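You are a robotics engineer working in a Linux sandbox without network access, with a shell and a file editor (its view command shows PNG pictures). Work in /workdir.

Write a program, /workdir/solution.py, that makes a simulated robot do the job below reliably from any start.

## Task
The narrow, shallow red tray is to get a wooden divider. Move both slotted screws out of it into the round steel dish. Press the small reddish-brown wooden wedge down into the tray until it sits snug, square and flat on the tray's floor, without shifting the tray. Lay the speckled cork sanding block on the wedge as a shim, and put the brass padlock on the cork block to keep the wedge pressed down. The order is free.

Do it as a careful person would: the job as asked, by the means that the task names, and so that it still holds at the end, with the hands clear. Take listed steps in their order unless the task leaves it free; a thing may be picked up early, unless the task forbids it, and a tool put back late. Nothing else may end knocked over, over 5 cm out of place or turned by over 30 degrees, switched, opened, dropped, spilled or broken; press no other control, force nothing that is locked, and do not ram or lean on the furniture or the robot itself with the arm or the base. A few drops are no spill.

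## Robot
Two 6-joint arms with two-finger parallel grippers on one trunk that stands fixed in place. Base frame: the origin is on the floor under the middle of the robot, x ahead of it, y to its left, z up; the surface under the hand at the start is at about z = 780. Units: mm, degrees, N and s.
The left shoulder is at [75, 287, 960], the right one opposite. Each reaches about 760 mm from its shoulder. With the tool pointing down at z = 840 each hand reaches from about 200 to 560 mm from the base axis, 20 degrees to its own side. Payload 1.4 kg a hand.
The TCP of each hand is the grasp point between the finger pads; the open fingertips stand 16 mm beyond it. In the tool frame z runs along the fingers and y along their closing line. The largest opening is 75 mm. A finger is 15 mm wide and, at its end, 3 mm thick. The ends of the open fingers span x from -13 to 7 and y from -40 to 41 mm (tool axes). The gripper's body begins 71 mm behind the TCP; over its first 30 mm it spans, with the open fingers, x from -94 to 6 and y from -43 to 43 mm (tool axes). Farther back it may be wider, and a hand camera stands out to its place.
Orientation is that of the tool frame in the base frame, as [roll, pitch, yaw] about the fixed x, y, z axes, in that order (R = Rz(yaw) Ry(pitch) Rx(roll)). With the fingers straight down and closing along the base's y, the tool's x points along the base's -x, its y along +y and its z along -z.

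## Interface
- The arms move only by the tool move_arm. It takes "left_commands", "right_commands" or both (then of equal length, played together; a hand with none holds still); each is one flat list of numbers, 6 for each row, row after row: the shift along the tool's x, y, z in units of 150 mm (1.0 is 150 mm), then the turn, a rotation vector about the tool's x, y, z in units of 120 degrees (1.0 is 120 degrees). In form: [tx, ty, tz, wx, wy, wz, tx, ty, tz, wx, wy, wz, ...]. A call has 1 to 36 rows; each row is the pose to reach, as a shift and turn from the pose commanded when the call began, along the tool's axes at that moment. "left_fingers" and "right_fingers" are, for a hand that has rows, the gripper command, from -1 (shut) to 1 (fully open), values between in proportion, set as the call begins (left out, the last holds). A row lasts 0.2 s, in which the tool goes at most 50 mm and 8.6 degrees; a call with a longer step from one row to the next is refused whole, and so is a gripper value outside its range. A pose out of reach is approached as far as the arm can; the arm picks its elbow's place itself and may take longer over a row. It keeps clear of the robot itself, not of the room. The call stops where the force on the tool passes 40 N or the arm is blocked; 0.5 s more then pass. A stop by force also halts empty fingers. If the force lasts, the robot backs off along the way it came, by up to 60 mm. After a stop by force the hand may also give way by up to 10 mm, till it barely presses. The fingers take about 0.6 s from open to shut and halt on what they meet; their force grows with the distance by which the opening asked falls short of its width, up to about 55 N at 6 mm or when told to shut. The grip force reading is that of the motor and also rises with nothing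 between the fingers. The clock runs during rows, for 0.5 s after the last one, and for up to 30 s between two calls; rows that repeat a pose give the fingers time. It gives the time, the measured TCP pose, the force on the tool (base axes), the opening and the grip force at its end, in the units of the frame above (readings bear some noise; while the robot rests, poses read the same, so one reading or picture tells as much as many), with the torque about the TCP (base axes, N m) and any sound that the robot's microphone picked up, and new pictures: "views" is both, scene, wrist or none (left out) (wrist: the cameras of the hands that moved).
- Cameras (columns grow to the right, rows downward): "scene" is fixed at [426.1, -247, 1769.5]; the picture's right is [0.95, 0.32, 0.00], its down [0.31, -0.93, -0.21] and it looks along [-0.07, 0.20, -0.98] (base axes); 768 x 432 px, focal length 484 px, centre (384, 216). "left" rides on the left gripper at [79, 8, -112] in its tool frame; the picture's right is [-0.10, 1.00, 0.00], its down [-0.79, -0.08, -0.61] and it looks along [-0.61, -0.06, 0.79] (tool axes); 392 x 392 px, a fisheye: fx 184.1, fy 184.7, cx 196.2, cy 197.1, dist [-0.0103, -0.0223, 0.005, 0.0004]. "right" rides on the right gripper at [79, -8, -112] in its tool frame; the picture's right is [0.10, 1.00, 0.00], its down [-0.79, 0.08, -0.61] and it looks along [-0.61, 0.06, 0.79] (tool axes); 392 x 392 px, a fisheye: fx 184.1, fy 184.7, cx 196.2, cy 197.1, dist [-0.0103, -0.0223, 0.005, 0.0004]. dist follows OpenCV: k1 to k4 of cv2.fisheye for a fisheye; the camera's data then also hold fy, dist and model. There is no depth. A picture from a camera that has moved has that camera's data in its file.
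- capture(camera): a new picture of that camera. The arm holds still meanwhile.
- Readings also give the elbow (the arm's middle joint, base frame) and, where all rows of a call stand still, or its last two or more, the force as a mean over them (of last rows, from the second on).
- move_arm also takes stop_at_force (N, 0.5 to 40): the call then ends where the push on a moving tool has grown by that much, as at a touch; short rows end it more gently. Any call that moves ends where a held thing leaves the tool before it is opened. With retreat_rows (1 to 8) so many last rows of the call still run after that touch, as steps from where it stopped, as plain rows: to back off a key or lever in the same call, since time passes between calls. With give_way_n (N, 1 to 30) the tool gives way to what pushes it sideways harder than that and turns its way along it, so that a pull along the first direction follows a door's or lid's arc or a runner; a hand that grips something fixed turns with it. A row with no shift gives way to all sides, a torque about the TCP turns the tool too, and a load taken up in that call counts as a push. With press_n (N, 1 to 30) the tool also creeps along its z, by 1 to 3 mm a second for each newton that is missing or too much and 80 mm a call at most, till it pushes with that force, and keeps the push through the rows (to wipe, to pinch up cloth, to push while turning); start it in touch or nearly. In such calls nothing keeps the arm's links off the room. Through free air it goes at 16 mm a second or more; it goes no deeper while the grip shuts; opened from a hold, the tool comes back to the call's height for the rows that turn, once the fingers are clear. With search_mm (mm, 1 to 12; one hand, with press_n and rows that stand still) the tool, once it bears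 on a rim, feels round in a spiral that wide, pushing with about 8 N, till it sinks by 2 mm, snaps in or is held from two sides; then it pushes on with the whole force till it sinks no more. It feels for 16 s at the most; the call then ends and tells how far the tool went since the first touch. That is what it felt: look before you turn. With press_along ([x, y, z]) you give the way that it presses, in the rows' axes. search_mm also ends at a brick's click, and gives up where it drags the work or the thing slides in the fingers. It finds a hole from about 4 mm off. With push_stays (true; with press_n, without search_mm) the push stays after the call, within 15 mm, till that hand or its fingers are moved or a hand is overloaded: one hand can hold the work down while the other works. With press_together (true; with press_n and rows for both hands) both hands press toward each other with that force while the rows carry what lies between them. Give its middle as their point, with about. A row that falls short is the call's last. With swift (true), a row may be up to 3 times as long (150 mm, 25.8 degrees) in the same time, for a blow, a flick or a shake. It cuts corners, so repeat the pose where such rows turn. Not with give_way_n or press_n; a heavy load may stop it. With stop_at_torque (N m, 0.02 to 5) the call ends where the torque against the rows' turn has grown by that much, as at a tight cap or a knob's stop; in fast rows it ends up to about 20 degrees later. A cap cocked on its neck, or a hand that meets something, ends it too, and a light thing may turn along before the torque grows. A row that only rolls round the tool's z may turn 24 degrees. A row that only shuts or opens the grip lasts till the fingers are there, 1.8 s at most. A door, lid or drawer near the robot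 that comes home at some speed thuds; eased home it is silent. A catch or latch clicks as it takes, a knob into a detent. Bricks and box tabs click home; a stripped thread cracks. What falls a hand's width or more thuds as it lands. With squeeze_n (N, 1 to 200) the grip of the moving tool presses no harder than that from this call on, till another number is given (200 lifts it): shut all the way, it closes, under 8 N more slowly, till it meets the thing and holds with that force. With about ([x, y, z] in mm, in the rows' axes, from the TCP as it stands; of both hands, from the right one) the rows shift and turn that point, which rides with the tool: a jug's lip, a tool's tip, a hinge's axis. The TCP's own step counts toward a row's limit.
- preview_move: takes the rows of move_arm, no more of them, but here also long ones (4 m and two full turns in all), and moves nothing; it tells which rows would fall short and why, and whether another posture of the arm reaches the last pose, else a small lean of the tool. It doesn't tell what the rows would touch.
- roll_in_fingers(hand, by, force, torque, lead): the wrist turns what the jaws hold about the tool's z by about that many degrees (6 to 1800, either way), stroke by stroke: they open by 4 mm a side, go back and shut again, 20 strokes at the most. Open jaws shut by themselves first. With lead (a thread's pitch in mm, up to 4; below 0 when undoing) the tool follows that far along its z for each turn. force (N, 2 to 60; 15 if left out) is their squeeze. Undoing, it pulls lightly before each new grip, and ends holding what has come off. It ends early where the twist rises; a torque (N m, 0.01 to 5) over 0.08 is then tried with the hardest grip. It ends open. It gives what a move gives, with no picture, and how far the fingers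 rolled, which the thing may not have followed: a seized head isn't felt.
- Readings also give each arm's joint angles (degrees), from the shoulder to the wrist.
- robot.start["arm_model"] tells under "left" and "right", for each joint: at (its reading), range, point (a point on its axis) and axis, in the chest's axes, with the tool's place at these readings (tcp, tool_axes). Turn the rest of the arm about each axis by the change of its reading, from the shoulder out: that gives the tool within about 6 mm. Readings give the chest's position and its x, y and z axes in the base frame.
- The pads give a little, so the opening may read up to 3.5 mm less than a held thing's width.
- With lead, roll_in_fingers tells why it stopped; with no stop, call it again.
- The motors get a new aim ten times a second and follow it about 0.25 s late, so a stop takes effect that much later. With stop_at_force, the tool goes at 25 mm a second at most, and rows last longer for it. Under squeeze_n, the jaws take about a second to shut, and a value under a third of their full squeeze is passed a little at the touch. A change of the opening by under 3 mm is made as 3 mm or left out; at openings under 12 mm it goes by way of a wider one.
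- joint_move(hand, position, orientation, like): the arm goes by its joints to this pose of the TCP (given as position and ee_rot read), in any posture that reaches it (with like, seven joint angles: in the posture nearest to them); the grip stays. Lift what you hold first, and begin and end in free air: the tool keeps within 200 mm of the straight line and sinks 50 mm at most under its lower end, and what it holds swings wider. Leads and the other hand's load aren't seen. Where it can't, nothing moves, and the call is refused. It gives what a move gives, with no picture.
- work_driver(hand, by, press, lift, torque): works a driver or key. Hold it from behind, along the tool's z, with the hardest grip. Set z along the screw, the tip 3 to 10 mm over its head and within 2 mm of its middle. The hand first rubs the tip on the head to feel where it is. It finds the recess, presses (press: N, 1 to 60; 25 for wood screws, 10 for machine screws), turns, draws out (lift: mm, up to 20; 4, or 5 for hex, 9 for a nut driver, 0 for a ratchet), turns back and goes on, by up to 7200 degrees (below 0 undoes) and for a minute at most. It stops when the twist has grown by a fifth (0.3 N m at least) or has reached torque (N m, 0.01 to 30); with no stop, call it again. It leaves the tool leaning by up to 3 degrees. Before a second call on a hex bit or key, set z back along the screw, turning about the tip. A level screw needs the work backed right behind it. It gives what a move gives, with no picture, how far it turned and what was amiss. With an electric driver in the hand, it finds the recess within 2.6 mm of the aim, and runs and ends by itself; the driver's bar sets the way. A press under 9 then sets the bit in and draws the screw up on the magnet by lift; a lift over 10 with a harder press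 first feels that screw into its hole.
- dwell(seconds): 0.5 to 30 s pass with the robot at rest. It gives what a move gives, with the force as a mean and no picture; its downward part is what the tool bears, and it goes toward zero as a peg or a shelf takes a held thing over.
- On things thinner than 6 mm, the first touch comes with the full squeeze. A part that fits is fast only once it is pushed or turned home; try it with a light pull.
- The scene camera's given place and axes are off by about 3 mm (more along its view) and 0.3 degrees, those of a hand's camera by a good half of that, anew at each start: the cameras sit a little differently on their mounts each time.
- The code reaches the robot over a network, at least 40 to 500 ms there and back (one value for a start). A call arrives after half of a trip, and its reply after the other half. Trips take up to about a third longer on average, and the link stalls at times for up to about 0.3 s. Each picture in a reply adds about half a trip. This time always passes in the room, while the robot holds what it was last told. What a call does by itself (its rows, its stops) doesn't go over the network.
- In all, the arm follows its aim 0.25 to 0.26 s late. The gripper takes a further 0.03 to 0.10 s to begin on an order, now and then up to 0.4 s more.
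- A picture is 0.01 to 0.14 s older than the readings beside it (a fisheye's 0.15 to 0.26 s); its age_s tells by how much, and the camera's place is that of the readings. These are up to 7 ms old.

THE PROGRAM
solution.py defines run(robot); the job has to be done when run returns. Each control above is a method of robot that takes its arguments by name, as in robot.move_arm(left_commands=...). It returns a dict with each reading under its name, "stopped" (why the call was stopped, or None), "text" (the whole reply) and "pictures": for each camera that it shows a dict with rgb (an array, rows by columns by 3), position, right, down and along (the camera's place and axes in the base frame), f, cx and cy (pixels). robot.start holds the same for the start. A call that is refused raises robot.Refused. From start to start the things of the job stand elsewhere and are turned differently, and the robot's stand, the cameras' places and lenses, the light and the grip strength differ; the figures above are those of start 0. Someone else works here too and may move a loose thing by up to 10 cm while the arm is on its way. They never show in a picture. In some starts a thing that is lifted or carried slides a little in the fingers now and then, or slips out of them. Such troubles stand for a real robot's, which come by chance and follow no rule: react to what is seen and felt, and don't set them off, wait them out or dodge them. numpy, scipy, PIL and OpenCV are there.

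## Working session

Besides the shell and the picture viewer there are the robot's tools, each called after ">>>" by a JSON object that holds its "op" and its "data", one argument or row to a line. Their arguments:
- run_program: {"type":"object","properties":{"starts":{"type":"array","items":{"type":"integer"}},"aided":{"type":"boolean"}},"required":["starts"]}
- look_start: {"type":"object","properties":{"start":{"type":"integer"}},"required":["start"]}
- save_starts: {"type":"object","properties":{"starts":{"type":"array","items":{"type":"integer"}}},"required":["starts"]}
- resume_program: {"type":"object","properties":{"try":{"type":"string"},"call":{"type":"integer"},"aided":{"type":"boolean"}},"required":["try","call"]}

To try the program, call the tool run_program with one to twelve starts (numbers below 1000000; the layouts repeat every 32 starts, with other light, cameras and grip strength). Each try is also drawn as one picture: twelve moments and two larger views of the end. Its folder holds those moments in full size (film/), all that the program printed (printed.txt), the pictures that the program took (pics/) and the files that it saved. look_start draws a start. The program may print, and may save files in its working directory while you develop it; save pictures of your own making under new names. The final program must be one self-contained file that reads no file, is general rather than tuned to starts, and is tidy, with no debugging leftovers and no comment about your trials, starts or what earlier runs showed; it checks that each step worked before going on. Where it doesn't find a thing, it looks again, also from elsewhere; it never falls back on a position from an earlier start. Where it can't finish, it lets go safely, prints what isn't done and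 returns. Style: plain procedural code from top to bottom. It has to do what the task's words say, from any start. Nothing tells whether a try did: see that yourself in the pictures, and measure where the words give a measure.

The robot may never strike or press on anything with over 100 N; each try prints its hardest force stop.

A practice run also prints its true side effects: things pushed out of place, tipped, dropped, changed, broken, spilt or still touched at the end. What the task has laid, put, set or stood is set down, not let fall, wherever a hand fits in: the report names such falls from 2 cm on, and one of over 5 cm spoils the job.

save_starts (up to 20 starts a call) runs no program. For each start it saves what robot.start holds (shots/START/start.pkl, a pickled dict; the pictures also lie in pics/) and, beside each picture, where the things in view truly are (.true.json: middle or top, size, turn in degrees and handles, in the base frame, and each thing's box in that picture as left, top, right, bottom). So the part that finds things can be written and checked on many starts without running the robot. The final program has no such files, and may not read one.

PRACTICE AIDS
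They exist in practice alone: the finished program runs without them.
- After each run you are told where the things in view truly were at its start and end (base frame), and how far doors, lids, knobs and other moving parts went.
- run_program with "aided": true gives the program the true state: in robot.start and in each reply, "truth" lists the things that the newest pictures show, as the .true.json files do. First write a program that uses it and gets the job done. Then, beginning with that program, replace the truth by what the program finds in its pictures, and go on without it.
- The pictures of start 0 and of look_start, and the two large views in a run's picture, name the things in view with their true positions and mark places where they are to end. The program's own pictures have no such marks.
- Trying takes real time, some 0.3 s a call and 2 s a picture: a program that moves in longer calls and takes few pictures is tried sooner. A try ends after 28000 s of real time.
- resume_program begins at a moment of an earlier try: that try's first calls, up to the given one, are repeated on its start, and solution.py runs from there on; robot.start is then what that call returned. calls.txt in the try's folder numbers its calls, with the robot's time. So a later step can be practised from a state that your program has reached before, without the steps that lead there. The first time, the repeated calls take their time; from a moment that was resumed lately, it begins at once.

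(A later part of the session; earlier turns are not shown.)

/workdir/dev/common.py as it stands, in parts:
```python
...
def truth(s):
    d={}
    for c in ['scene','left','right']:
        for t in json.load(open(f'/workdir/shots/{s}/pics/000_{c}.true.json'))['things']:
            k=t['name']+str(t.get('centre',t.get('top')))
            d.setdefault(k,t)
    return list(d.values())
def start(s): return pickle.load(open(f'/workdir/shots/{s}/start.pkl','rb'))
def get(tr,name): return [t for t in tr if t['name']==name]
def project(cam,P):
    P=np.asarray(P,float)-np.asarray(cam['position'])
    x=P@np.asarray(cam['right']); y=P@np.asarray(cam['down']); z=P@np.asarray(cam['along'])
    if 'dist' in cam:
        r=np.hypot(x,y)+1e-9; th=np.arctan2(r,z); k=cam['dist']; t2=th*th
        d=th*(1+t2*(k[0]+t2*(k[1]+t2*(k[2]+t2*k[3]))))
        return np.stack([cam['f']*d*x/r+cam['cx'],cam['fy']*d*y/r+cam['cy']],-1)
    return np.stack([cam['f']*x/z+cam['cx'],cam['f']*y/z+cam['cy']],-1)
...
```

```bash
cd /workdir/runs/004_start0; ls . pics | head -30; cut -c1-190 printed.txt | head -120
```

```text
.:
calls.txt
film
film.png
log.pkl
pics
printed.txt
solution.py

pics:
000_left.json
000_left.png
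000_right.json
000_right.png
000_scene.json
000_scene.png
002_right.json
002_right.png
002_scene.json
002_scene.png
003_right.json
003_right.png
003_scene.json
003_scene.png
004_right.json
004_right.png
004_scene.json
004_scene.png
005_right.json
005_right.png
<class 'list'> ['steel dish', 'wood offcut', 'screw tray', 'sanding block', 'padlock', 'stay nut', 'red screw tray', 'middle bench drawer', 'hardwood block', 'right bench drawer']
park left t 2.2 goal [300. 300. 980.] err [-1.1  1.5  1.1] rot [0.5 0.1 0.1] F [0.5, -0.2, 1.5] q [0.0, 2.4, 0.0, 101.9, 75.8, 90.5, 0.1] None
t: 2.2
left_position: [298.9, 301.5, 981.1]
left_ee_rot: [179.5, -0.1, -179.9]
left_wrist_force: [0.5, -0.2, 1.5]
left_wrist_torque: [0.0, 0.02, 0.06]
left_finger_gap: 75.1
left_gripper_force: 0.2
left_joint angles: [0.0, 2.4, 0.0, 101.9, 75.8, 90.5, 0.1]
left_elbow: [90.9, 300.0, 1224.1]
right_position: [313.8, -238.9, 1012.4]
right_ee_rot: [179.4, 0.2, -180.0]
right_wrist_force: [0.2, -0.2, 0.2]
right_wrist_torque: [0.02, 0.01, -0.01]
right_finger_gap: 75.1
right_gripper_force: 0.1
right_joint angles: [11.3, 7.0, 0.0, 89.8, 82.9, 89.4, 11.3]
right_elbow: [111.0, -289.9, 1221.9]
left joints allow a turn about the tool's z of: [120.0, -120.0]
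chest position: [0.1, 0.0, 960.0]
chest axes: [[1.0, 0.0, 0.0], [0.0, 1.0, 0.0], [0.0, 0.0, 1.0]]
(array([ 45.3,  39.9,  64.4,  75.7,  -0. , -25.3]), np.float64(49.55152471492772))
wood offcut right t 4.6 goal [329.  -1. 920.] err [ 0.3 -1.   1.4] rot [ 0.5 -0.3  0.2] F [-4.8, -6.0, -1.2] q [45.2, 39.0, 0.0, 65.4, 74.9, 89.9, 25.0] None
(array([ 45.3,  42.3,  76.3,  61.3,  -0. , -25.3]), np.float64(75.02792531044906))
wood offcut right t 6.0 goal [329.  -1. 850.] err [1.9 2.2 5.2] rot [ 0.7 -0.5  0.1] F [-0.3, 0.0, 2.7] q [45.3, 41.8, 0.0, 76.0, 61.4, 89.9, 25.2] None
(array([ 41.7,  32.9,  92.1,  55. ,  -0. , -91.7]), np.float64(115.98484216024247))
wood offcut right t 9.1 goal [329.  -1. 850.] err [-1.4  0.1 -4.3] rot [-0.5  0.4  0.4] F [3.3, 2.9, -1.2] q [41.9, 33.7, 0.0, 91.9, 55.1, 90.1, 91.5] None
(array([51.9, 41. , 78.6, 60.4,  0. , 38.1]), np.float64(80.395014484223))
wood offcut right t 14.0 goal [329.  -1. 850.] err [ 0.2 -1.4 -5. ] rot [-0.8  0.5 -0.6] F [2.8, 4.7, -0.2] q [51.7, 42.2, 0.0, 77.9, 60.9, 90.1, -37.7] None
(array([ 49.5,  22.3, 109.1,  24.8,  -8.1, -17.8]), np.float64(168.52677759464694))
wood offcut right t 16.9 goal [329.  -1. 850.] err [-0.9  0.5 -3.7] rot [-0.5  0.5  0.4] F [2.9, 2.8, -0.5] q [49.5, 23.1, 0.0, 108.7, 25.1, 97.9, 17.4] None
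(array([-1.3, 48.4, 54.3, 77.3,  0. , 11.3]), np.float64(31.975238158920774))
sanding block right t 19.9 goal [ 486. -318.  900.] err [0.8 3.  1.7] rot [ 0.2 -0.7 -0.2] F [-8.5, -0.7, -1.8] q [-1.0, 47.7, 0.0, 55.0, 76.7, 89.8, -10.8] None
(array([-2.5, 36.5, 82.6, 56.3, 14.3, 71.9]), np.float64(90.2347032169954))
sanding block right t 22.6 goal [ 486. -318.  860.] err [-0.8  0.4 -5.2] rot [-0.1  0.9 -0.2] F [5.7, -0.1, -0.8] q [-2.4, 37.4, 0.0, 82.2, 56.5, 75.9, -71.6] None
(array([-11.1,  56.3,  53.1,  80.6,  11.2, -47.9]), np.float64(30.083719970788138))
sanding block right t 27.3 goal [ 486. -318.  860.] err [ 0.1  0.3 -0.7] rot [-0.3  0.1  0.7] F [-1.0, 0.8, -0.3] q [-10.9, 56.6, 0.0, 52.5, 81.0, 79.2, 47.5] None
(array([24.4, 48.9, 53.2, 57.9,  0.2,  0.5]), np.float64(30.181933796711803))
red screw tray right t 30.8 goal [526. -88. 900.] err [-3.2 -1.1 -7.7] rot [-0.2  1.2 -0.2] F [-7.4, -3.5, -2.7] q [24.4, 49.4, 0.0, 53.9, 57.9, 89.5, -0.3] None
(array([24.4, 36.9, 90.1, 18.1,  0.3,  0.5]), np.float64(110.21461229329907))
red screw tray right t 32.2 goal [526. -88. 850.] err [ 0.1 -0.5 -7. ] rot [-0.4  0.8 -0.2] F [5.5, 2.1, -1.5] q [24.4, 38.0, 0.0, 89.4, 18.5, 89.8, -0.3] None
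(array([ 24.4,  33. , 104.6,  -2.6,   0.5,   0.5]), np.float64(153.81149920359616))
red screw tray right t 33.5 goal [526. -88. 840.] err [-0.8  0.6 -6.2] rot [-0.4  0.7  0. ] F [6.0, 2.6, -1.9] q [24.5, 33.9, 0.0, 104.3, -2.3, 89.7, -0.4] None
(array([ 28.2,  46.4,  72.8,  39.8, -21.9, -44.1]), np.float64(66.91402944241929))
red screw tray right t 35.8 goal [526. -88. 840.] err [-0.1 -0.3  3.9] rot [ 0.7 -0.2  0.4] F [-6.0, -3.8, -1.5] q [28.0, 45.5, 0.0, 73.6, 39.3, 111.3, 43.7] None
(array([20.6, 46.7, 72.2, 40.5, 22.3, 45.3]), np.float64(65.74362485689096))
red screw tray right t 39.3 goal [526. -88. 840.] err [-0.8  0.3  4.4] rot [ 0.  -0.8 -0.1] F [-6.0, -1.6, 0.0] q [20.8, 45.5, 0.0, 73.4, 39.6, 68.0, -45.1] None
(array([29.3, 68.9, 29.1, 82. ,  0. , 80.7]), np.float64(4.634145039534815))
red screw tray right t 41.8 goal [526. -88. 840.] err [-0.5 -0.4  3.2] rot [ 0.6 -0.3 -0.6] F [-9.3, -5.7, -1.9] q [29.2, 67.2, 0.0, 31.6, 80.6, 89.6, -80.2] None
(array([24.4, 51. , 65.5, 43.5,  0.2,  0.5]), np.float64(51.65002416905588))
red screw tray right t 45.3 goal [526. -88. 830.] err [-3.   2.3 -7. ] rot [-0.2  1.1  0.6] F [7.0, 3.4, -0.8] q [24.7, 52.1, 0.0, 64.7, 44.2, 89.4, -0.8] None
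base right t 46.5 goal [496. -88. 850.] err [-0.5 -1.1 -5.3] rot [-0.2  1.   0.3] F [7.2, 2.9, 0.0] q [25.8, 44.0, 0.0, 74.4, 42.6, 89.9, 0.5] None
step0 1 right t 47.5 goal [497. -88. 850.] err [-1.6 -1.1 -5.5] rot [-0.2  1.   0.3] F [4.8, 1.4, -0.2] q [25.8, 44.0, 0.0, 74.4, 42.6, 89.9, 0.5] None
step0 1 right t 48.5 goal [498. -88. 850.] err [-2.5 -1.3 -5.5] rot [-0.2  1.   0.3] F [1.8, -0.3, -0.9] q [25.7, 44.0, 0.0, 74.5, 42.6, 89.9, 0.5] None
step0 1 right t 49.5 goal [499. -88. 850.] err [-3.4 -1.6 -5.5] rot [-0.2  1.   0.3] F [-1.0, -1.9, -0.9] q [25.7, 44.0, 0.0, 74.5, 42.6, 89.8, 0.5] None
step0 1 right t 50.5 goal [500. -88. 850.] err [-2.4 -0.7 -3.4] rot [0.  0.7 0.3] F [-2.8, -1.5, -0.7] q [25.7, 44.0, 0.0, 74.1, 42.6, 89.8, 0.5] None
step0 1 right t 51.5 goal [501. -88. 850.] err [-1.4  0.  -1.1] rot [0.2 0.3 0.3] F [-2.0, -2.1, 0.5] q [25.7, 44.0, 0.0, 73.5, 42.7, 89.8, 0.5] None
step0 1 right t 52.5 goal [502. -88. 850.] err [-1.3  0.5  0.3] rot [0.3 0.1 0.2] F [-5.0, -2.1, -1.0] q [25.6, 44.0, 0.0, 73.3, 42.8, 89.8, 0.5] None
step0 2 right t 53.5 goal [504. -88. 850.] err [0.  1.4 4.2] rot [ 0.5 -0.3  0.2] F [-5.9, -3.3, -0.7] q [25.6, 44.0, 0.0, 72.4, 43.1, 89.8, 0.5] None
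step0 2 right t 54.4 goal [506. -88. 850.] err [-0.4  2.1  3.5] rot [ 0.4 -0.2  0.2] F [-4.9, -2.4, -0.6] q [25.5, 44.6, 0.0, 71.5, 43.5, 89.8, 0.4] None
step0 -1 right t 55.4 goal [505. -88. 850.] err [0.6 2.2 3.7] rot [ 0.4 -0.2  0.2] F [-0.8, -1.3, 0.6] q [25.6, 44.6, 0.0, 71.5, 43.5, 89.8, 0.5] None
step0 -1 right t 56.4 goal [504. -88. 850.] err [1.6 2.3 3.7] rot [ 0.4 -0.2  0.2] F [0.9, 0.0, 0.8] q [25.6, 44.6, 0.0, 71.4, 43.5, 89.8, 0.5] None
step0 -1 right t 57.4 goal [503. -88. 850.] err [1.1 1.4 1.8] rot [0.3 0.  0.2] F [1.7, 1.0, -0.4] q [25.6, 44.6, 0.0, 71.9, 43.4, 89.8, 0.5] None
step0 -1 right t 58.4 goal [502. -88. 850.] err [ 0.2  1.1 -0.4] rot [0.1 0.4 0.2] F [3.6, 1.8, -0.2] q [25.6, 44.6, 0.0, 72.3, 43.3, 89.8, 0.5] None
step0 -1 right t 59.4 goal [501. -88. 850.] err [-0.3  0.7 -1.8] rot [0.  0.6 0.3] F [4.0, 1.8, -0.7] q [25.7, 44.6, 0.0, 72.6, 43.3, 89.8, 0.5] None
step0 -1 right t 60.4 goal [500. -88. 850.] err [-0.7  0.6 -3.7] rot [-0.   0.8  0.3] F [5.1, 2.3, 0.9] q [25.7, 44.6, 0.0, 73.0, 43.2, 89.9, 0.5] None
step0 -2 right t 61.3 goal [498. -88. 850.] err [-1.5 -0.4 -6.8] rot [-0.2  1.1  0.3] F [6.1, 2.2, -1.4] q [25.7, 44.5, 0.0, 73.9, 42.8, 89.9, 0.5] None
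step0 -2 right t 62.3 goal [496. -88. 850.] err [-1.  -0.8 -6. ] rot [-0.2  1.   0.3] F [6.9, 1.7, 0.3] q [25.8, 44.0, 0.0, 74.6, 42.5, 89.9, 0.5] None
step0 -2 right t 63.3 goal [494. -88. 850.] err [-0.6 -1.5 -6.1] rot [-0.2  1.   0.3] F [6.5, 2.7, -0.6] q [25.8, 43.5, 0.0, 75.4, 42.1, 89.9, 0.6] None
step0 -2 right t 64.3 goal [492. -88. 850.] err [-0.8 -1.2 -5.6] rot [-0.2  1.   0.3] F [6.1, 1.5, -1.2] q [26.0, 43.1, 0.0, 76.1, 41.9, 89.9, 0.7] None
step0 4 right t 65.3 goal [496. -88. 850.] err [-2.3 -0.8 -3.5] rot [0.  0.7 0.3] F [-3.3, -1.8, -0.4] q [25.9, 43.1, 0.0, 75.6, 42.0, 89.9, 0.7] None
step1 1 right t 66.3 goal [496. -87. 850.] err [-1.8 -1.  -2.9] rot [0.  0.6 0.3] F [-3.4, -3.2, -1.7] q [25.9, 43.1, 0.0, 75.5, 41.9, 89.9, 0.7] None
step1 1 right t 67.2 goal [496. -86. 850.] err [-0.7 -1.4 -1.3] rot [0.1 0.4 0.3] F [-2.7, -1.9, 0.2] q [26.0, 43.1, 0.0, 75.1, 42.0, 89.9, 0.7] None
step1 1 right t 68.2 goal [496. -85. 850.] err [-0.3 -1.3 -0.6] rot [0.3 0.3 0.3] F [-0.6, -0.7, -1.0] q [26.0, 43.1, 0.0, 75.0, 42.0, 89.9, 0.8] None
step1 1 right t 69.2 goal [496. -84. 850.] err [-0.5 -2.  -0.7] rot [0.3 0.3 0.3] F [-3.0, -1.7, -0.4] q [26.1, 43.1, 0.0, 75.0, 42.0, 89.9, 0.9] None
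step1 1 right t 70.2 goal [496. -83. 850.] err [ 0.2 -1.2  1.4] rot [0.4 0.1 0.3] F [-4.9, -2.6, -1.1] q [26.2, 43.1, 0.0, 74.5, 42.3, 90.0, 1.0] None
step1 1 right t 71.2 goal [496. -82. 850.] err [ 0.3 -0.7  2.4] rot [ 0.4 -0.   0.3] F [-4.4, -2.4, -0.7] q [26.4, 43.1, 0.0, 74.3, 42.3, 90.0, 1.1] None
step1 2 right t 72.2 goal [496. -80. 850.] err [0.7 0.1 3.8] rot [ 0.6 -0.3  0.3] F [-5.0, -3.4, -0.2] q [26.7, 43.2, 0.0, 73.8, 42.5, 90.1, 1.4] None
step1 2 right t 73.2 goal [496. -78. 850.] err [ 0.3 -0.1  3.5] rot [ 0.6 -0.3  0.3] F [-5.8, -3.5, -1.2] q [26.9, 43.3, 0.0, 73.7, 42.5, 90.2, 1.5] None
step1 -1 right t 74.2 goal [496. -79. 850.] err [0.4 0.8 3.3] rot [ 0.6 -0.3  0.3] F [-3.7, -2.2, 0.5] q [26.9, 43.4, 0.0, 73.7, 42.5, 90.2, 1.5] None
step1 -1 right t 75.2 goal [496. -80. 850.] err [0.6 1.4 3.5] rot [ 0.6 -0.3  0.3] F [-2.8, -0.6, 0.8] q [26.8, 43.3, 0.0, 73.7, 42.5, 90.2, 1.5] None
step1 -1 right t 76.2 goal [496. -81. 850.] err [1.1 1.6 3.5] rot [ 0.6 -0.3  0.2] F [-1.0, -1.3, 0.2] q [26.7, 43.3, 0.0, 73.7, 42.5, 90.2, 1.5] None
step1 -1 right t 77.1 goal [496. -82. 850.] err [1.3 2.3 3.5] rot [ 0.6 -0.3  0.2] F [0.9, 1.1, 0.7] q [26.7, 43.3, 0.0, 73.7, 42.5, 90.2, 1.5] None
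step1 -1 right t 78.1 goal [496. -83. 850.] err [1.3 2.7 3.5] rot [ 0.6 -0.3  0.1] F [1.4, 0.8, 0.9] q [26.6, 43.3, 0.0, 73.7, 42.5, 90.2, 1.5] None
step1 -1 right t 79.1 goal [496. -84. 850.] err [1.5 3.2 3.4] rot [ 0.5 -0.2  0.1] F [2.7, 1.6, 0.9] q [26.6, 43.3, 0.0, 73.7, 42.5, 90.2, 1.5] None
step1 -2 right t 80.1 goal [496. -86. 850.] err [-0.7  2.9  0.2] rot [0.2 0.2 0.1] F [2.9, 1.0, 0.5] q [26.4, 43.3, 0.0, 74.4, 42.4, 90.2, 1.4] None
step1 -2 right t 81.1 goal [496. -88. 850.] err [-1.2  1.9 -1.8] rot [ 0.   0.4 -0. ] F [3.8, 2.5, 0.4] q [26.1, 43.3, 0.0, 74.9, 42.2, 90.2, 1.1] None
step1 -2 right t 82.1 goal [496. -90. 850.] err [-1.3  1.4 -2.8] rot [-0.1  0.6 -0. ] F [3.0, 2.0, -0.6] q [25.9, 43.3, 0.0, 75.1, 42.2, 90.2, 0.9] None
step1 -2 right t 83.1 goal [496. -92. 850.] err [-1.7  1.3 -4.6] rot [-0.3  0.8 -0.1] F [4.3, 2.1, 0.1] q [25.7, 43.3, 0.0, 75.5, 42.0, 90.1, 0.8] None
step1 4 right t 84.1 goal [496. -88. 850.] err [-2.2 -1.3 -4.6] rot [-0.3  0.8  0. ] F [-0.5, -0.1, -0.5] q [25.9, 43.3, 0.0, 75.5, 42.0, 90.2, 0.8] None
step2 1 right t 85.1 goal [496. -88. 851.] err [-2.1 -1.  -5.1] rot [-0.3  0.8  0.1] F [-2.2, -1.5, -2.1] q [25.9, 43.3, 0.0, 75.4, 42.1, 90.2, 0.8] None
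step2 1 right t 86.1 goal [496. -88. 852.] err [-1.8 -0.9 -5.3] rot [-0.2  0.7  0.1] F [0.5, 1.2, -2.0] q [25.9, 43.3, 0.0, 75.3, 42.1, 90.2, 0.8] None
step2 1 right t 87.1 goal [496. -88. 853.] err [-1.9 -1.1 -6.2] rot [-0.2  0.7  0.1] F [-1.7, -1.0, -0.4] q [25.9, 43.3, 0.0, 75.3, 42.2, 90.2, 0.8] None
step2 1 right t 88.1 goal [496. -88. 854.] err [-2.2 -1.2 -7.1] rot [-0.3  0.8  0.1] F [-0.8, -0.9, -2.7] q [25.9, 43.2, 0.0, 75.2, 42.3, 90.2, 0.8] None
step2 1 right t 89.0 goal [496. -88. 855.] err [-2.7 -1.3 -7.8] rot [-0.3  0.9  0.1] F [-1.6, -1.0, -2.9] q [25.9, 43.2, 0.0, 75.1, 42.6, 90.2, 0.8] None
step2 1 right t 90.0 goal [496. -88. 856.] err [-2.7 -1.3 -8.6] rot [-0.3  0.9  0.1] F [-0.6, -1.5, -1.7] q [25.9, 43.2, 0.0, 75.1, 42.6, 90.2, 0.8] None
step2 2 right t 91.0 goal [496. -88. 858.] err [-2.3 -1.2 -8.8] rot [-0.3  0.9  0. ] F [0.3, -0.9, -1.8] q [25.9, 43.2, 0.0, 74.7, 43.1, 90.2, 0.8] None
step2 2 right t 92.0 goal [496. -88. 860.] err [-2.7 -1.1 -9.3] rot [-0.4  1.   0.1] F [0.5, 0.0, -1.6] q [25.9, 43.2, 0.0, 74.4, 43.5, 90.2, 0.8] None
step2 -1 right t 93.0 goal [496. -88. 859.] err [-2.5 -1.3 -8.2] rot [-0.4  1.   0.1] F [1.6, 0.9, -1.2] q [25.9, 43.2, 0.0, 74.4, 43.5, 90.2, 0.8] None
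step2 -1 right t 94.0 goal [496. -88. 858.] err [-2.6 -1.1 -7.2] rot [-0.3  0.9  0.1] F [2.6, 0.5, -1.4] q [25.9, 43.2, 0.0, 74.4, 43.5, 90.2, 0.8] None
step2 -1 right t 95.0 goal [496. -88. 857.] err [-2.5 -1.1 -6.2] rot [-0.3  0.9  0.1] F [1.2, 1.0, -1.3] q [25.9, 43.2, 0.0, 74.3, 43.5, 90.2, 0.8] None
step2 -1 right t 96.0 goal [496. -88. 856.] err [-2.2 -0.9 -5.2] rot [-0.3  0.9  0.1] F [1.9, 0.5, -0.9] q [25.9, 43.2, 0.0, 74.4, 43.4, 90.2, 0.8] None
step2 -1 right t 97.0 goal [496. -88. 855.] err [-2.2 -0.6 -4.2] rot [-0.3  0.9  0.1] F [1.4, 0.0, -0.4] q [26.0, 43.2, 0.0, 74.4, 43.4, 90.2, 0.8] None
step2 -1 right t 97.9 goal [496. -88. 854.] err [-1.1 -0.2 -2.8] rot [-0.2  0.7  0.1] F [5.5, 2.5, 1.2] q [25.9, 43.2, 0.0, 74.4, 43.1, 90.2, 0.8] None
step2 -2 right t 98.9 goal [496. -88. 852.] err [-0.6 -0.1 -1.9] rot [-0.1  0.5  0.1] F [2.6, 1.4, 0.1] q [25.9, 43.2, 0.0, 74.6, 42.7, 90.2, 0.8] None
step2 -2 right t 99.9 goal [496. -88. 850.] err [0.5 0.2 0.4] rot [0.  0.2 0.1] F [4.6, 1.4, 0.3] q [25.9, 43.2, 0.0, 74.6, 42.4, 90.2, 0.8] None
step2 -2 right t 100.9 goal [496. -88. 848.] err [-0.6 -0.2 -0.7] rot [-0.1  0.4  0.1] F [4.1, 2.0, 0.3] q [25.9, 43.2, 0.0, 75.2, 42.0, 90.2, 0.8] None
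step2 -2 right t 101.9 goal [496. -88. 846.] err [0.6 0.  1. ] rot [0.  0.1 0.1] F [2.4, 1.7, 1.2] q [25.9, 43.3, 0.0, 75.3, 41.5, 90.2, 0.8] None
step2 4 right t 102.9 goal [496. -88. 850.] err [-0.9 -0.6 -3. ] rot [-0.1  0.4  0.1] F [-1.5, 0.1, -0.3] q [25.9, 43.2, 0.0, 75.3, 41.9, 90.2, 0.8] None
t: 106.5
left_position: [299.4, 301.2, 980.3]
left_ee_rot: [179.7, -0.1, -179.9]
left_wrist_force: [0.0, -0.6, -0.7]
left_mean force: [-0.22, -0.25, 0.19]
left_wrist_torque: [0.06, 0.04, 0.06]
left_finger_gap: 75.1
left_gripper_force: 0.2
left_joint angles: [-0.1, 2.5, 0.0, 102.0, 75.6, 90.3, 0.0]
left_elbow: [90.9, 300.0, 1224.1]
```

View /workdir/runs/004_start0/film.png

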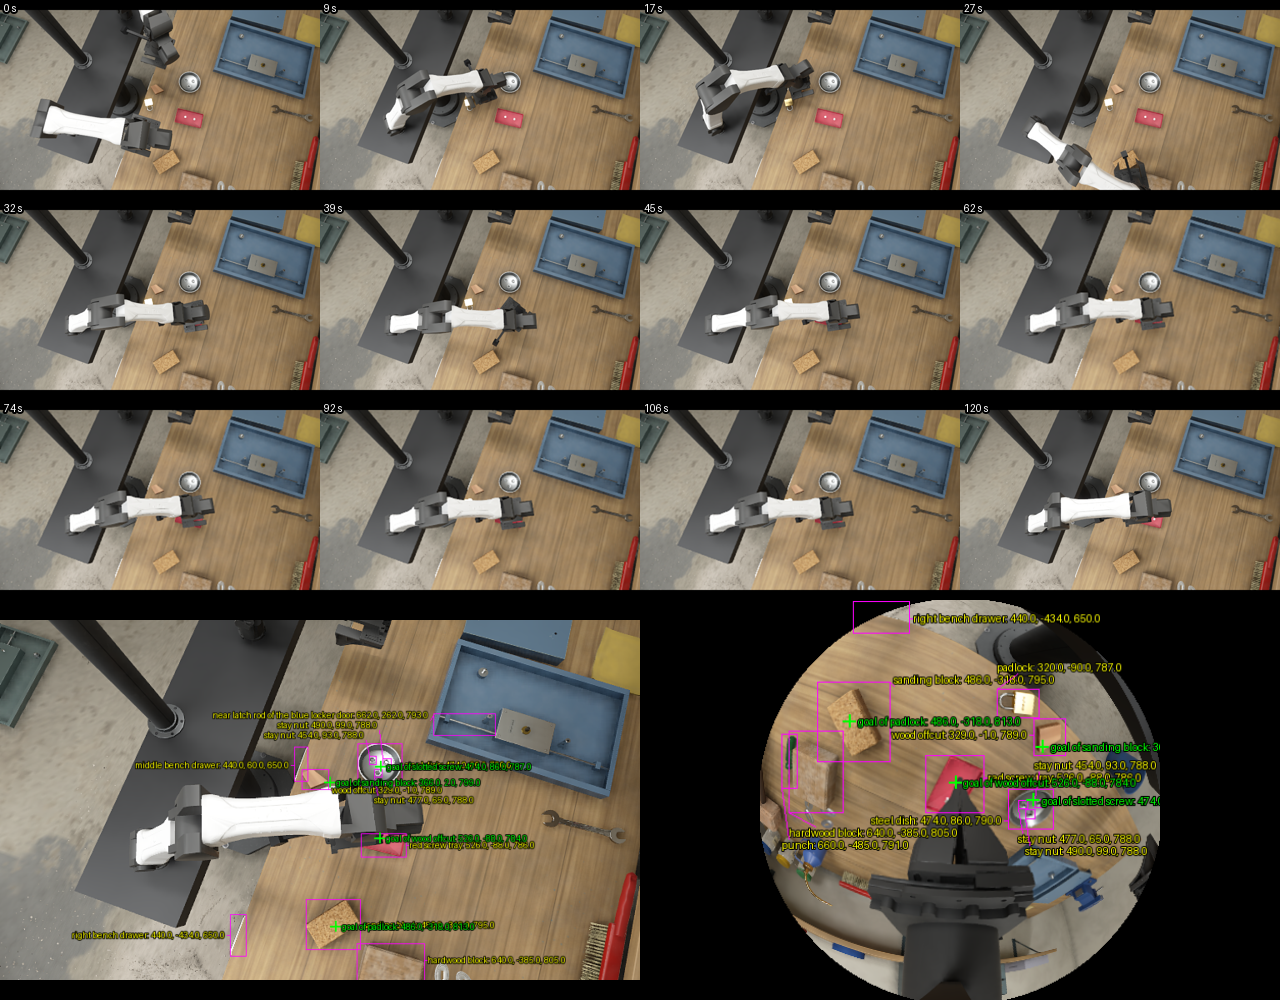

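```bash
cd /workdir/dev; python3 -c "
from common import *
st,L=pickle.load(open('../runs/004_start0/log.pkl','rb'))
ims=[]
for e in L:
    p=e['r']['pictures']
    if 'right' in p and len(ims)<16:
        cam=p['right']; im=cam['rgb'][:,:,::-1].copy()
        for t in st['truth']:
            if t['name'] in('red screw tray','sanding block','wood offcut','padlock'):
                w,h,z=np.array(t['size'])/2; a=np.radians(t['yaw']); R=np.array([[np.cos(a),-np.sin(a),0],[np.sin(a),np.cos(a),0],[0,0,1]])
                P=np.array([[-w,-h,z],[w,-h,z],[w,h,z],[-w,h,z]])@R.T+t['centre']
                cv2.polylines(im,[(project(cam,P)*16).astype(np.int32)],True,(0,255,0),1,cv2.LINE_AA,4)
        ims.append(im)
cv2.imwrite('/tmp/m.png',np.vstack([np.hstack(ims[i*4:i*4+4]) for i in range(4)]))
"
```

```text
(no output)
```

View /tmp/m.png

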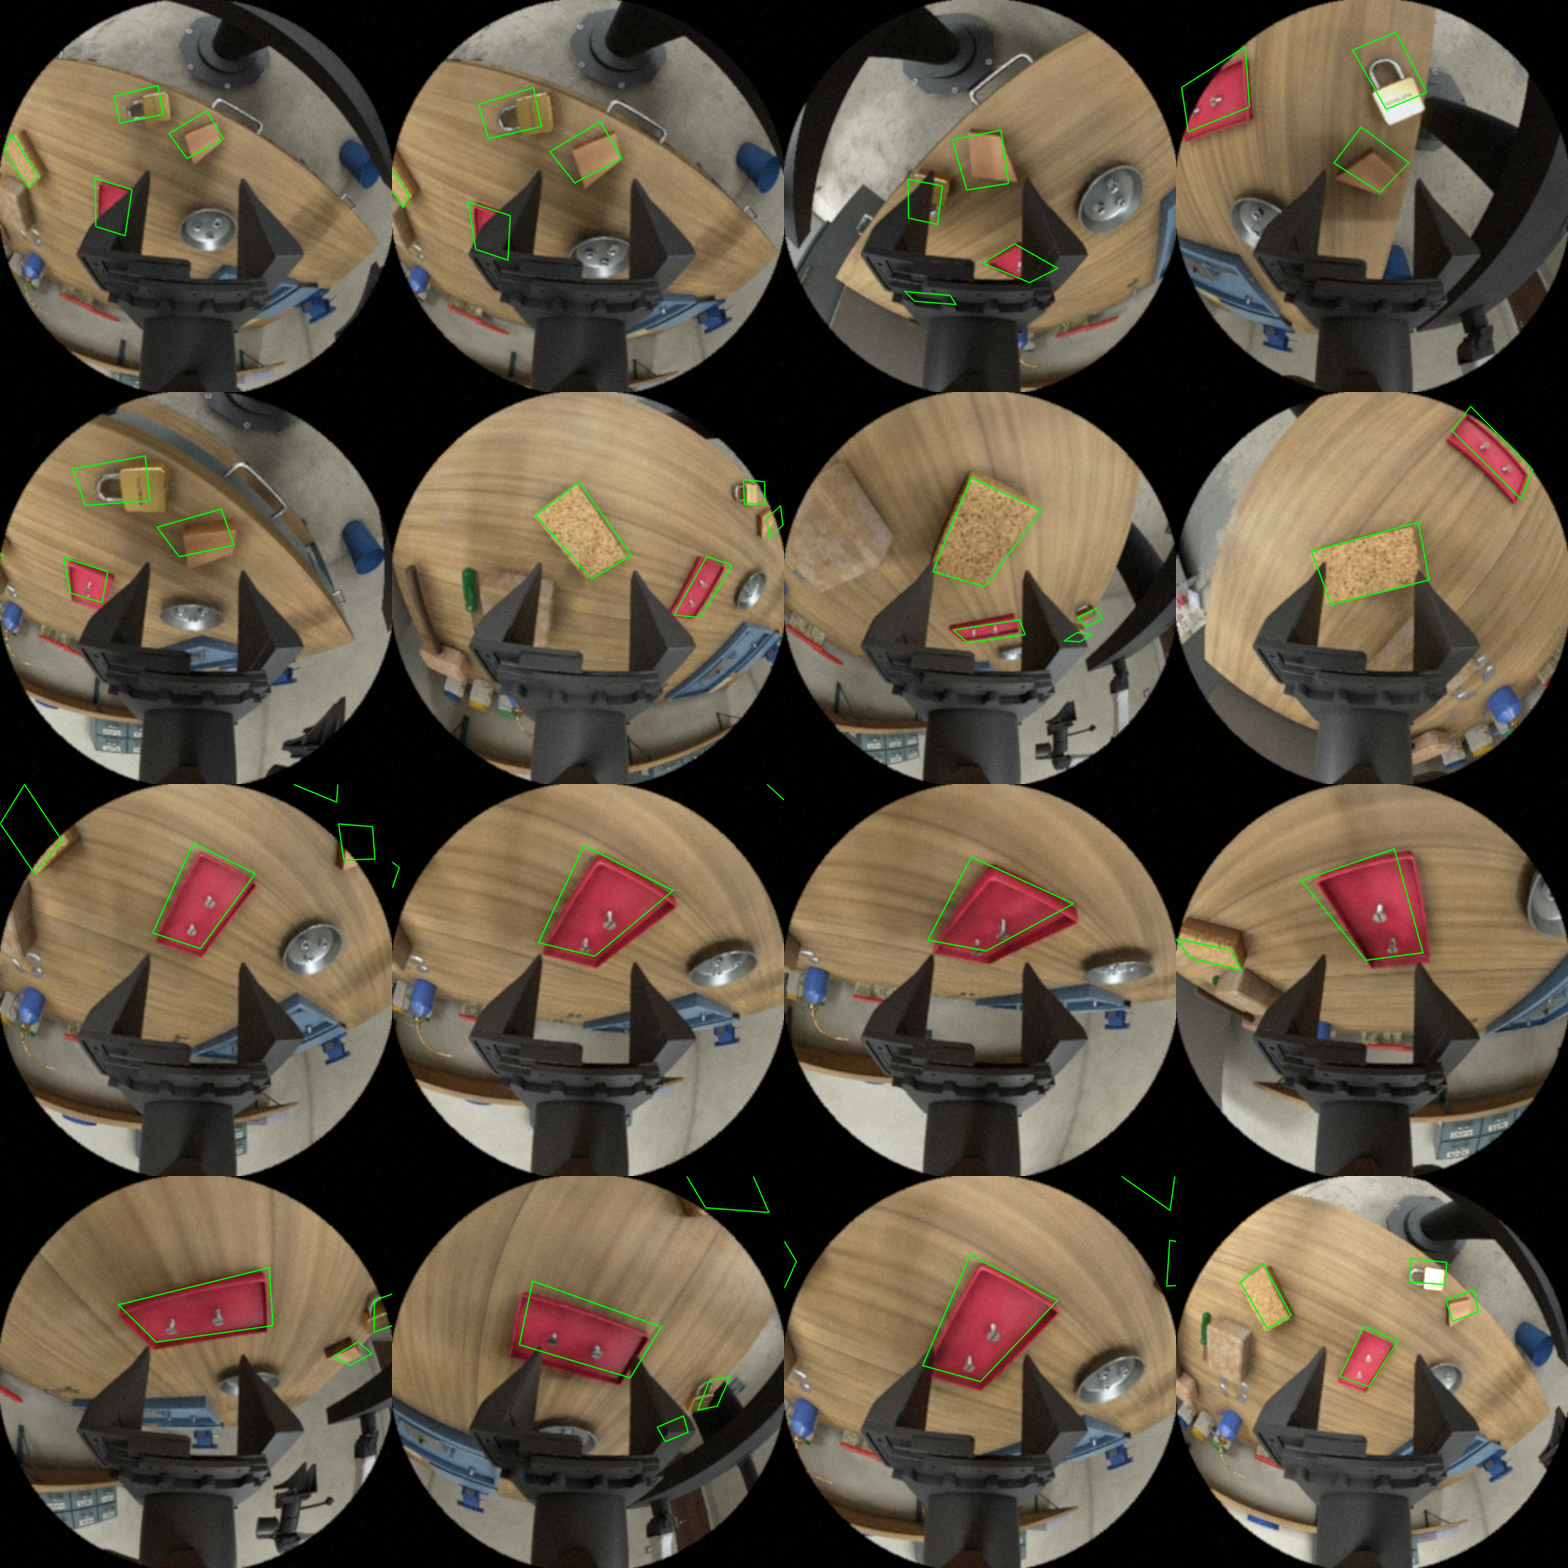

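```bash
cd /workdir/dev; python3 -c "
from common import *
out=[]
for name,half in [('red screw tray',64),('steel dish',56),('sanding block',72),('padlock',32)]:
  row=[]
  for s in [24,31,12,23]:
    st=start(s); t=get(truth(s),name)[0]; cam=st['pictures']['scene']
    u,v=project(cam,t['centre']).round().astype(int)
    p=cv2.copyMakeBorder(cam['rgb'][:,:,::-1],100,100,100,100,cv2.BORDER_CONSTANT)
    h2=half*3//4
    row.append(cv2.resize(p[v+100-h2:v+100+h2,u+100-half:u+100+half],(400,300),interpolation=cv2.INTER_CUBIC))
  out.append(np.hstack(row))
cv2.imwrite('/tmp/m.png',np.vstack(out))
st,L=pickle.load(open('../runs/004_start0/log.pkl','rb'))
ims=[e['r']['pictures']['right']['rgb'][:,:,::-1] for e in L if e['tag'].startswith('fing')]
g=lambda im:(255*(cv2.resize(im[150:330,66:326],None,fx=3,fy=3,interpolation=cv2.INTER_CUBIC)/255.)**0.6).astype(np.uint8)
cv2.imwrite('/tmp/m2.png',np.vstack([np.hstack([g(ims[0]),g(ims[2])]),np.hstack([g(ims[4]),g(ims[6])])]))
"
```

```text
(no output)
```

View /tmp/m.png

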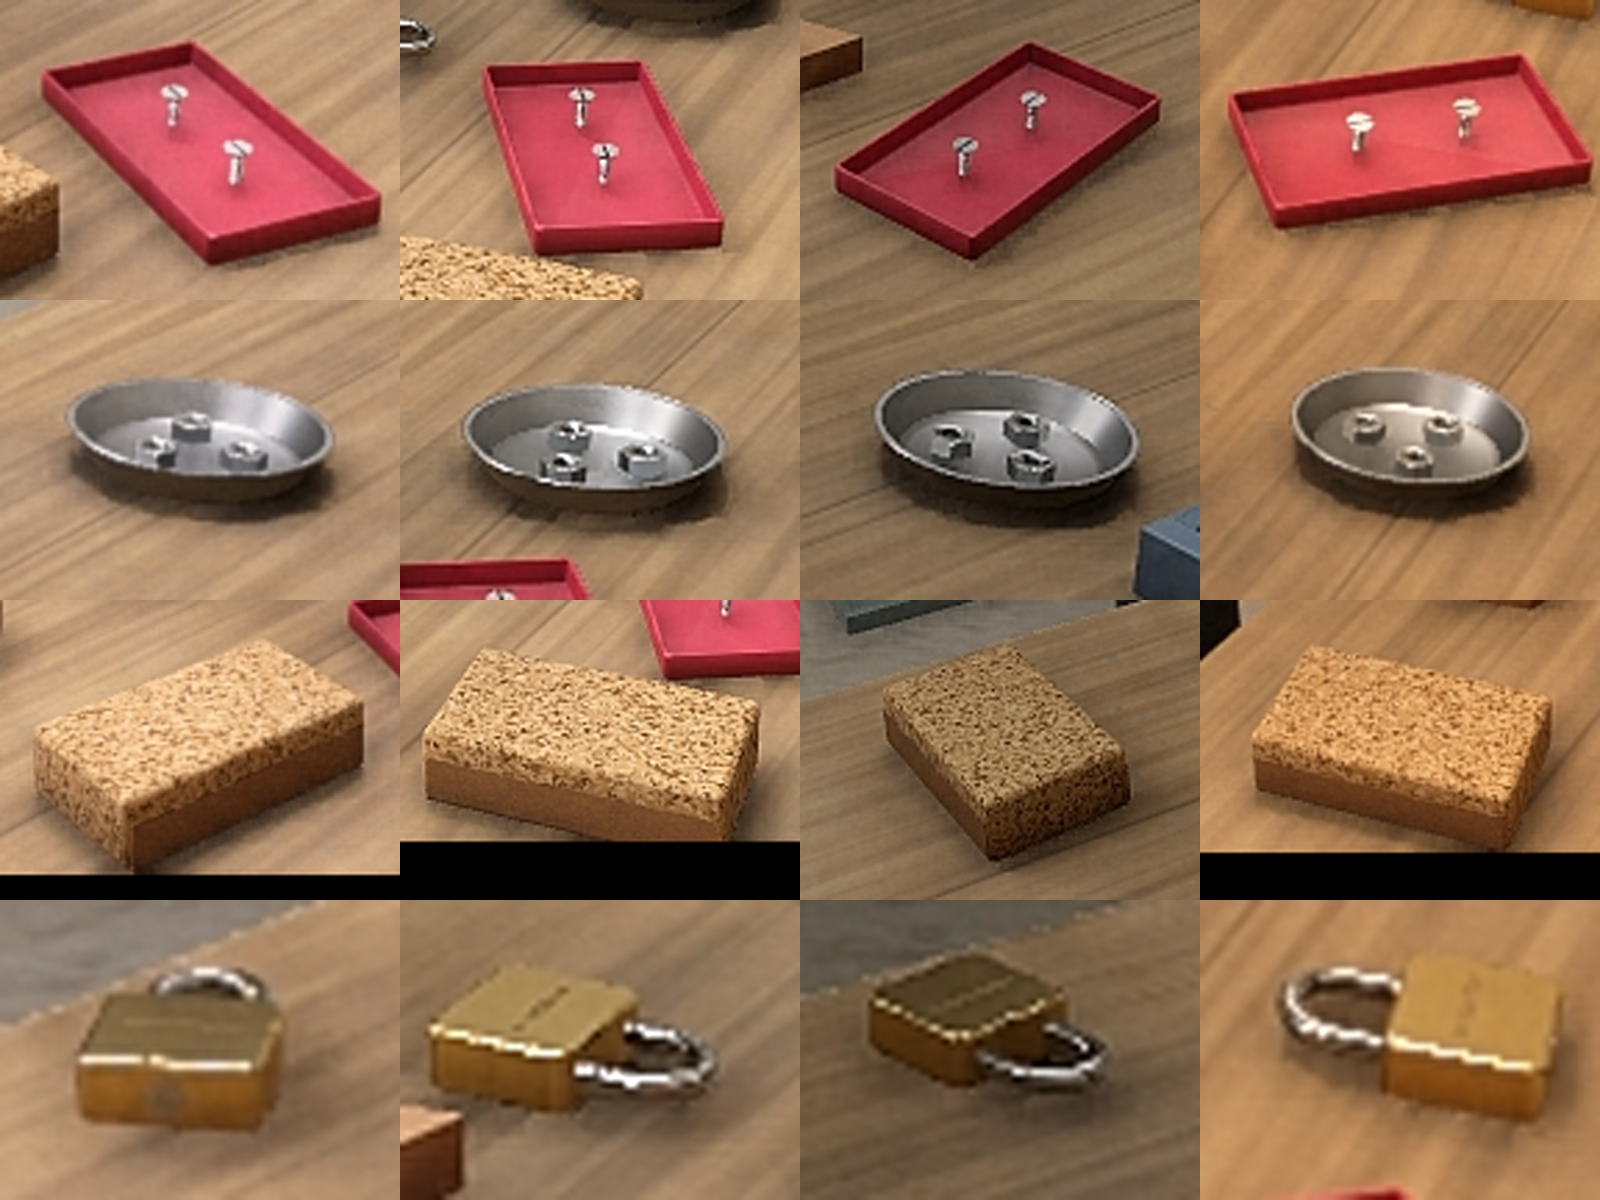

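View /tmp/m2.png

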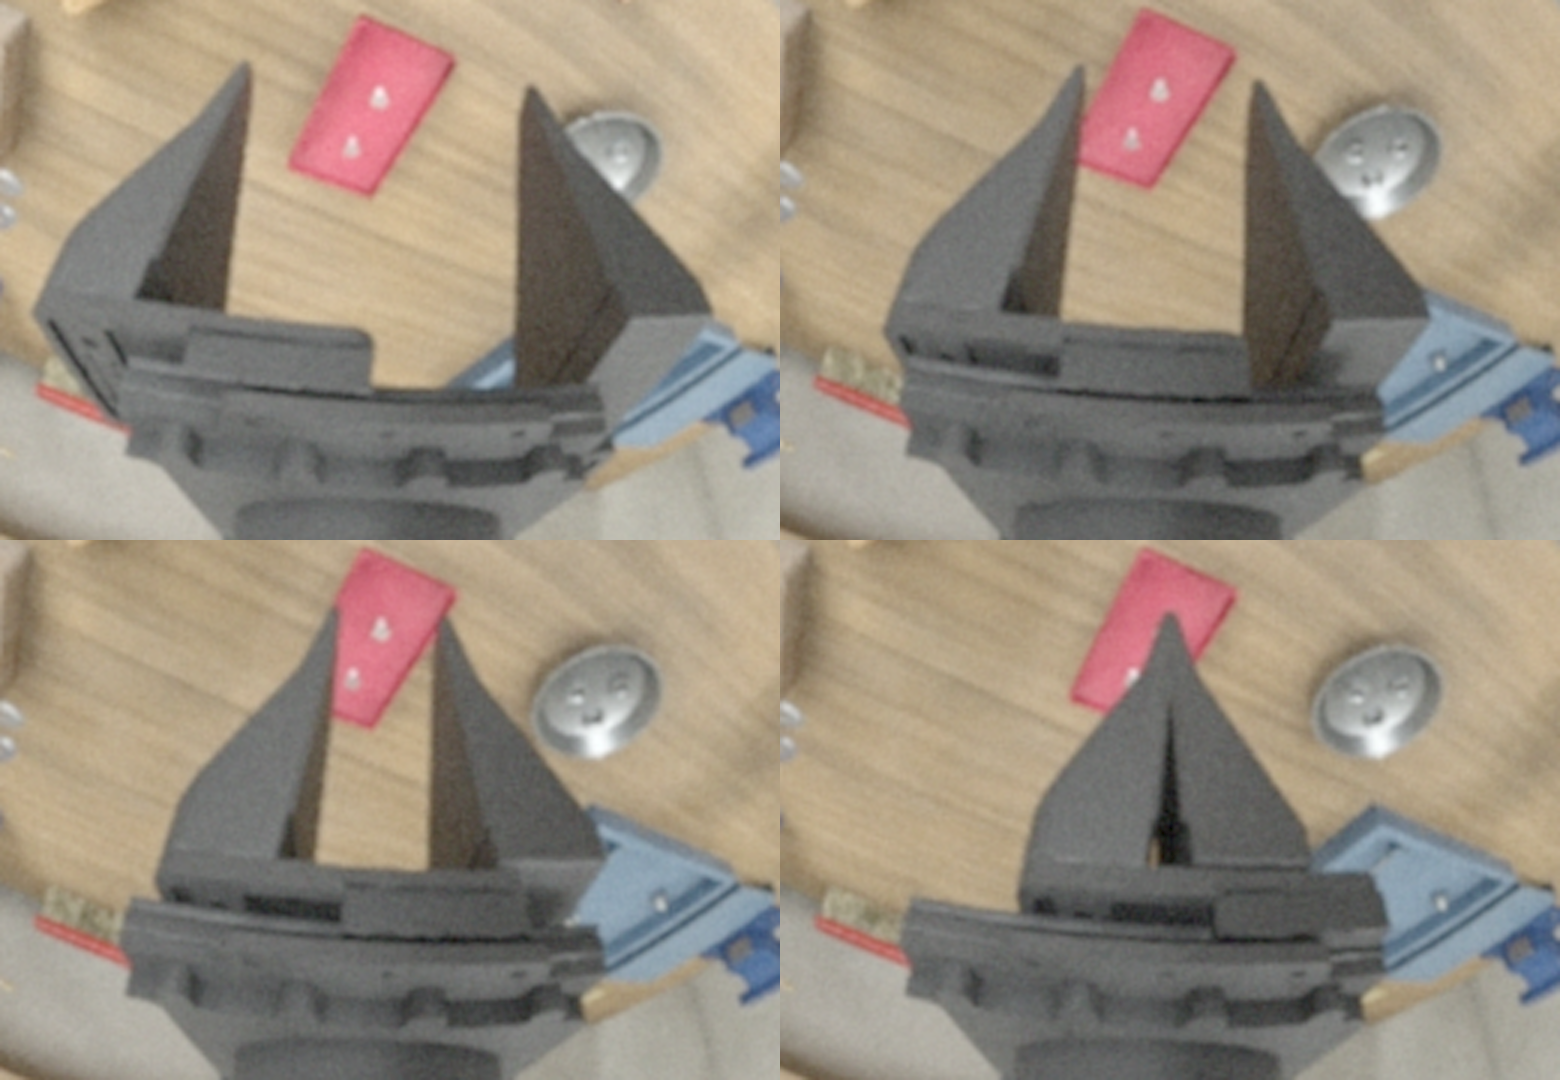

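```bash
cd /workdir/dev; cat >> common.py <<'EOF'
from scipy.spatial.transform import Rotation as Rot
def pose(R,p):
    T=np.eye(4); T[:3,:3]=R; T[:3,3]=p; return T
def reading(r,h):
    return pose(Rot.from_euler('xyz',r[h+'_ee_rot'],degrees=True).as_matrix(),r[h+'_position'])
def campose(c): return pose(np.array([c['right'],c['down'],c['along']]).T,c['position'])
EOF
python3 -c "
from common import *
np.set_printoptions(precision=3,suppress=True,linewidth=200)
acc={}
for s in range(32):
    st=start(s)
    for h in ['left','right']:
        c=st['pictures'][h]; T=reading(st,h); M=np.linalg.inv(T)@campose(c)
        if s<6: print(s,h,M[:3,3],M[:3,2],c['f'],c['fy'],c['cx'],c['cy'],c['dist'],c['rgb'].shape)
        for sg in (1,-1):
            x,z=np.meshgrid(np.arange(-100,30,.25),np.arange(-90,30,.25))
            P=np.stack([x,x*0+sg*37.5,z],-1)@T[:3,:3].T+T[:3,3]
            uv=project(c,P).astype(np.float32)
            acc.setdefault((h,sg),[]).append(cv2.remap(c['rgb'],uv[...,0],uv[...,1],cv2.INTER_CUBIC))
out=[]
for k,v in acc.items():
    im=(255*(np.mean(v,0)[:,:,::-1]/255)**.6).astype(np.uint8).copy()
    for x in range(-100,30,10): cv2.line(im,((x+100)*4,0),((x+100)*4,480),(0,255,0) if x else (0,0,255),1)
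    for z in range(-90,30,10): cv2.line(im,(0,(z+90)*4),(520,(z+90)*4),(0,255,0) if z else (0,0,255),1)
    out.append(im)
cv2.imwrite('/tmp/m.png',np.vstack([np.hstack(out[:2]),np.hstack(out[2:])]))
"
```

```text
0 left [  79.83     7.348 -112.083] [-0.608 -0.06   0.791] 184.1 184.7 196.2 197.1 [-0.01  -0.022  0.005  0.   ] (392, 392, 3)
0 right [  80.01    -7.227 -112.062] [-0.609  0.059  0.791] 184.1 184.7 196.2 197.1 [-0.01  -0.022  0.005  0.   ] (392, 392, 3)
1 left [  79.114    6.892 -111.978] [-0.61  -0.061  0.79 ] 184.1 184.7 196.2 197.1 [-0.01  -0.022  0.005  0.   ] (392, 392, 3)
1 right [  80.019   -7.778 -112.512] [-0.609  0.059  0.791] 184.1 184.7 196.2 197.1 [-0.01  -0.022  0.005  0.   ] (392, 392, 3)
2 left [  79.795    7.624 -111.932] [-0.611 -0.061  0.79 ] 184.1 184.7 196.2 197.1 [-0.01  -0.022  0.005  0.   ] (392, 392, 3)
2 right [  79.523   -7.057 -112.706] [-0.61  0.06  0.79] 184.1 184.7 196.2 197.1 [-0.01  -0.022  0.005  0.   ] (392, 392, 3)
3 left [  77.765    7.688 -112.183] [-0.611 -0.061  0.79 ] 184.1 184.7 196.2 197.1 [-0.01  -0.022  0.005  0.   ] (392, 392, 3)
3 right [  79.214   -8.724 -112.314] [-0.612  0.058  0.789] 184.1 184.7 196.2 197.1 [-0.01  -0.022  0.005  0.   ] (392, 392, 3)
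4 left [  78.021    7.642 -112.07 ] [-0.608 -0.061  0.791] 184.1 184.7 196.2 197.1 [-0.01  -0.022  0.005  0.   ] (392, 392, 3)
4 right [  78.829   -8.637 -112.409] [-0.609  0.058  0.791] 184.1 184.7 196.2 197.1 [-0.01  -0.022  0.005  0.   ] (392, 392, 3)
5 left [  80.36     7.975 -112.364] [-0.608 -0.059  0.792] 184.1 184.7 196.2 197.1 [-0.01  -0.022  0.005  0.   ] (392, 392, 3)
5 right [  79.4     -6.516 -112.348] [-0.609  0.06   0.791] 184.1 184.7 196.2 197.1 [-0.01  -0.022  0.005  0.   ] (392, 392, 3)
```

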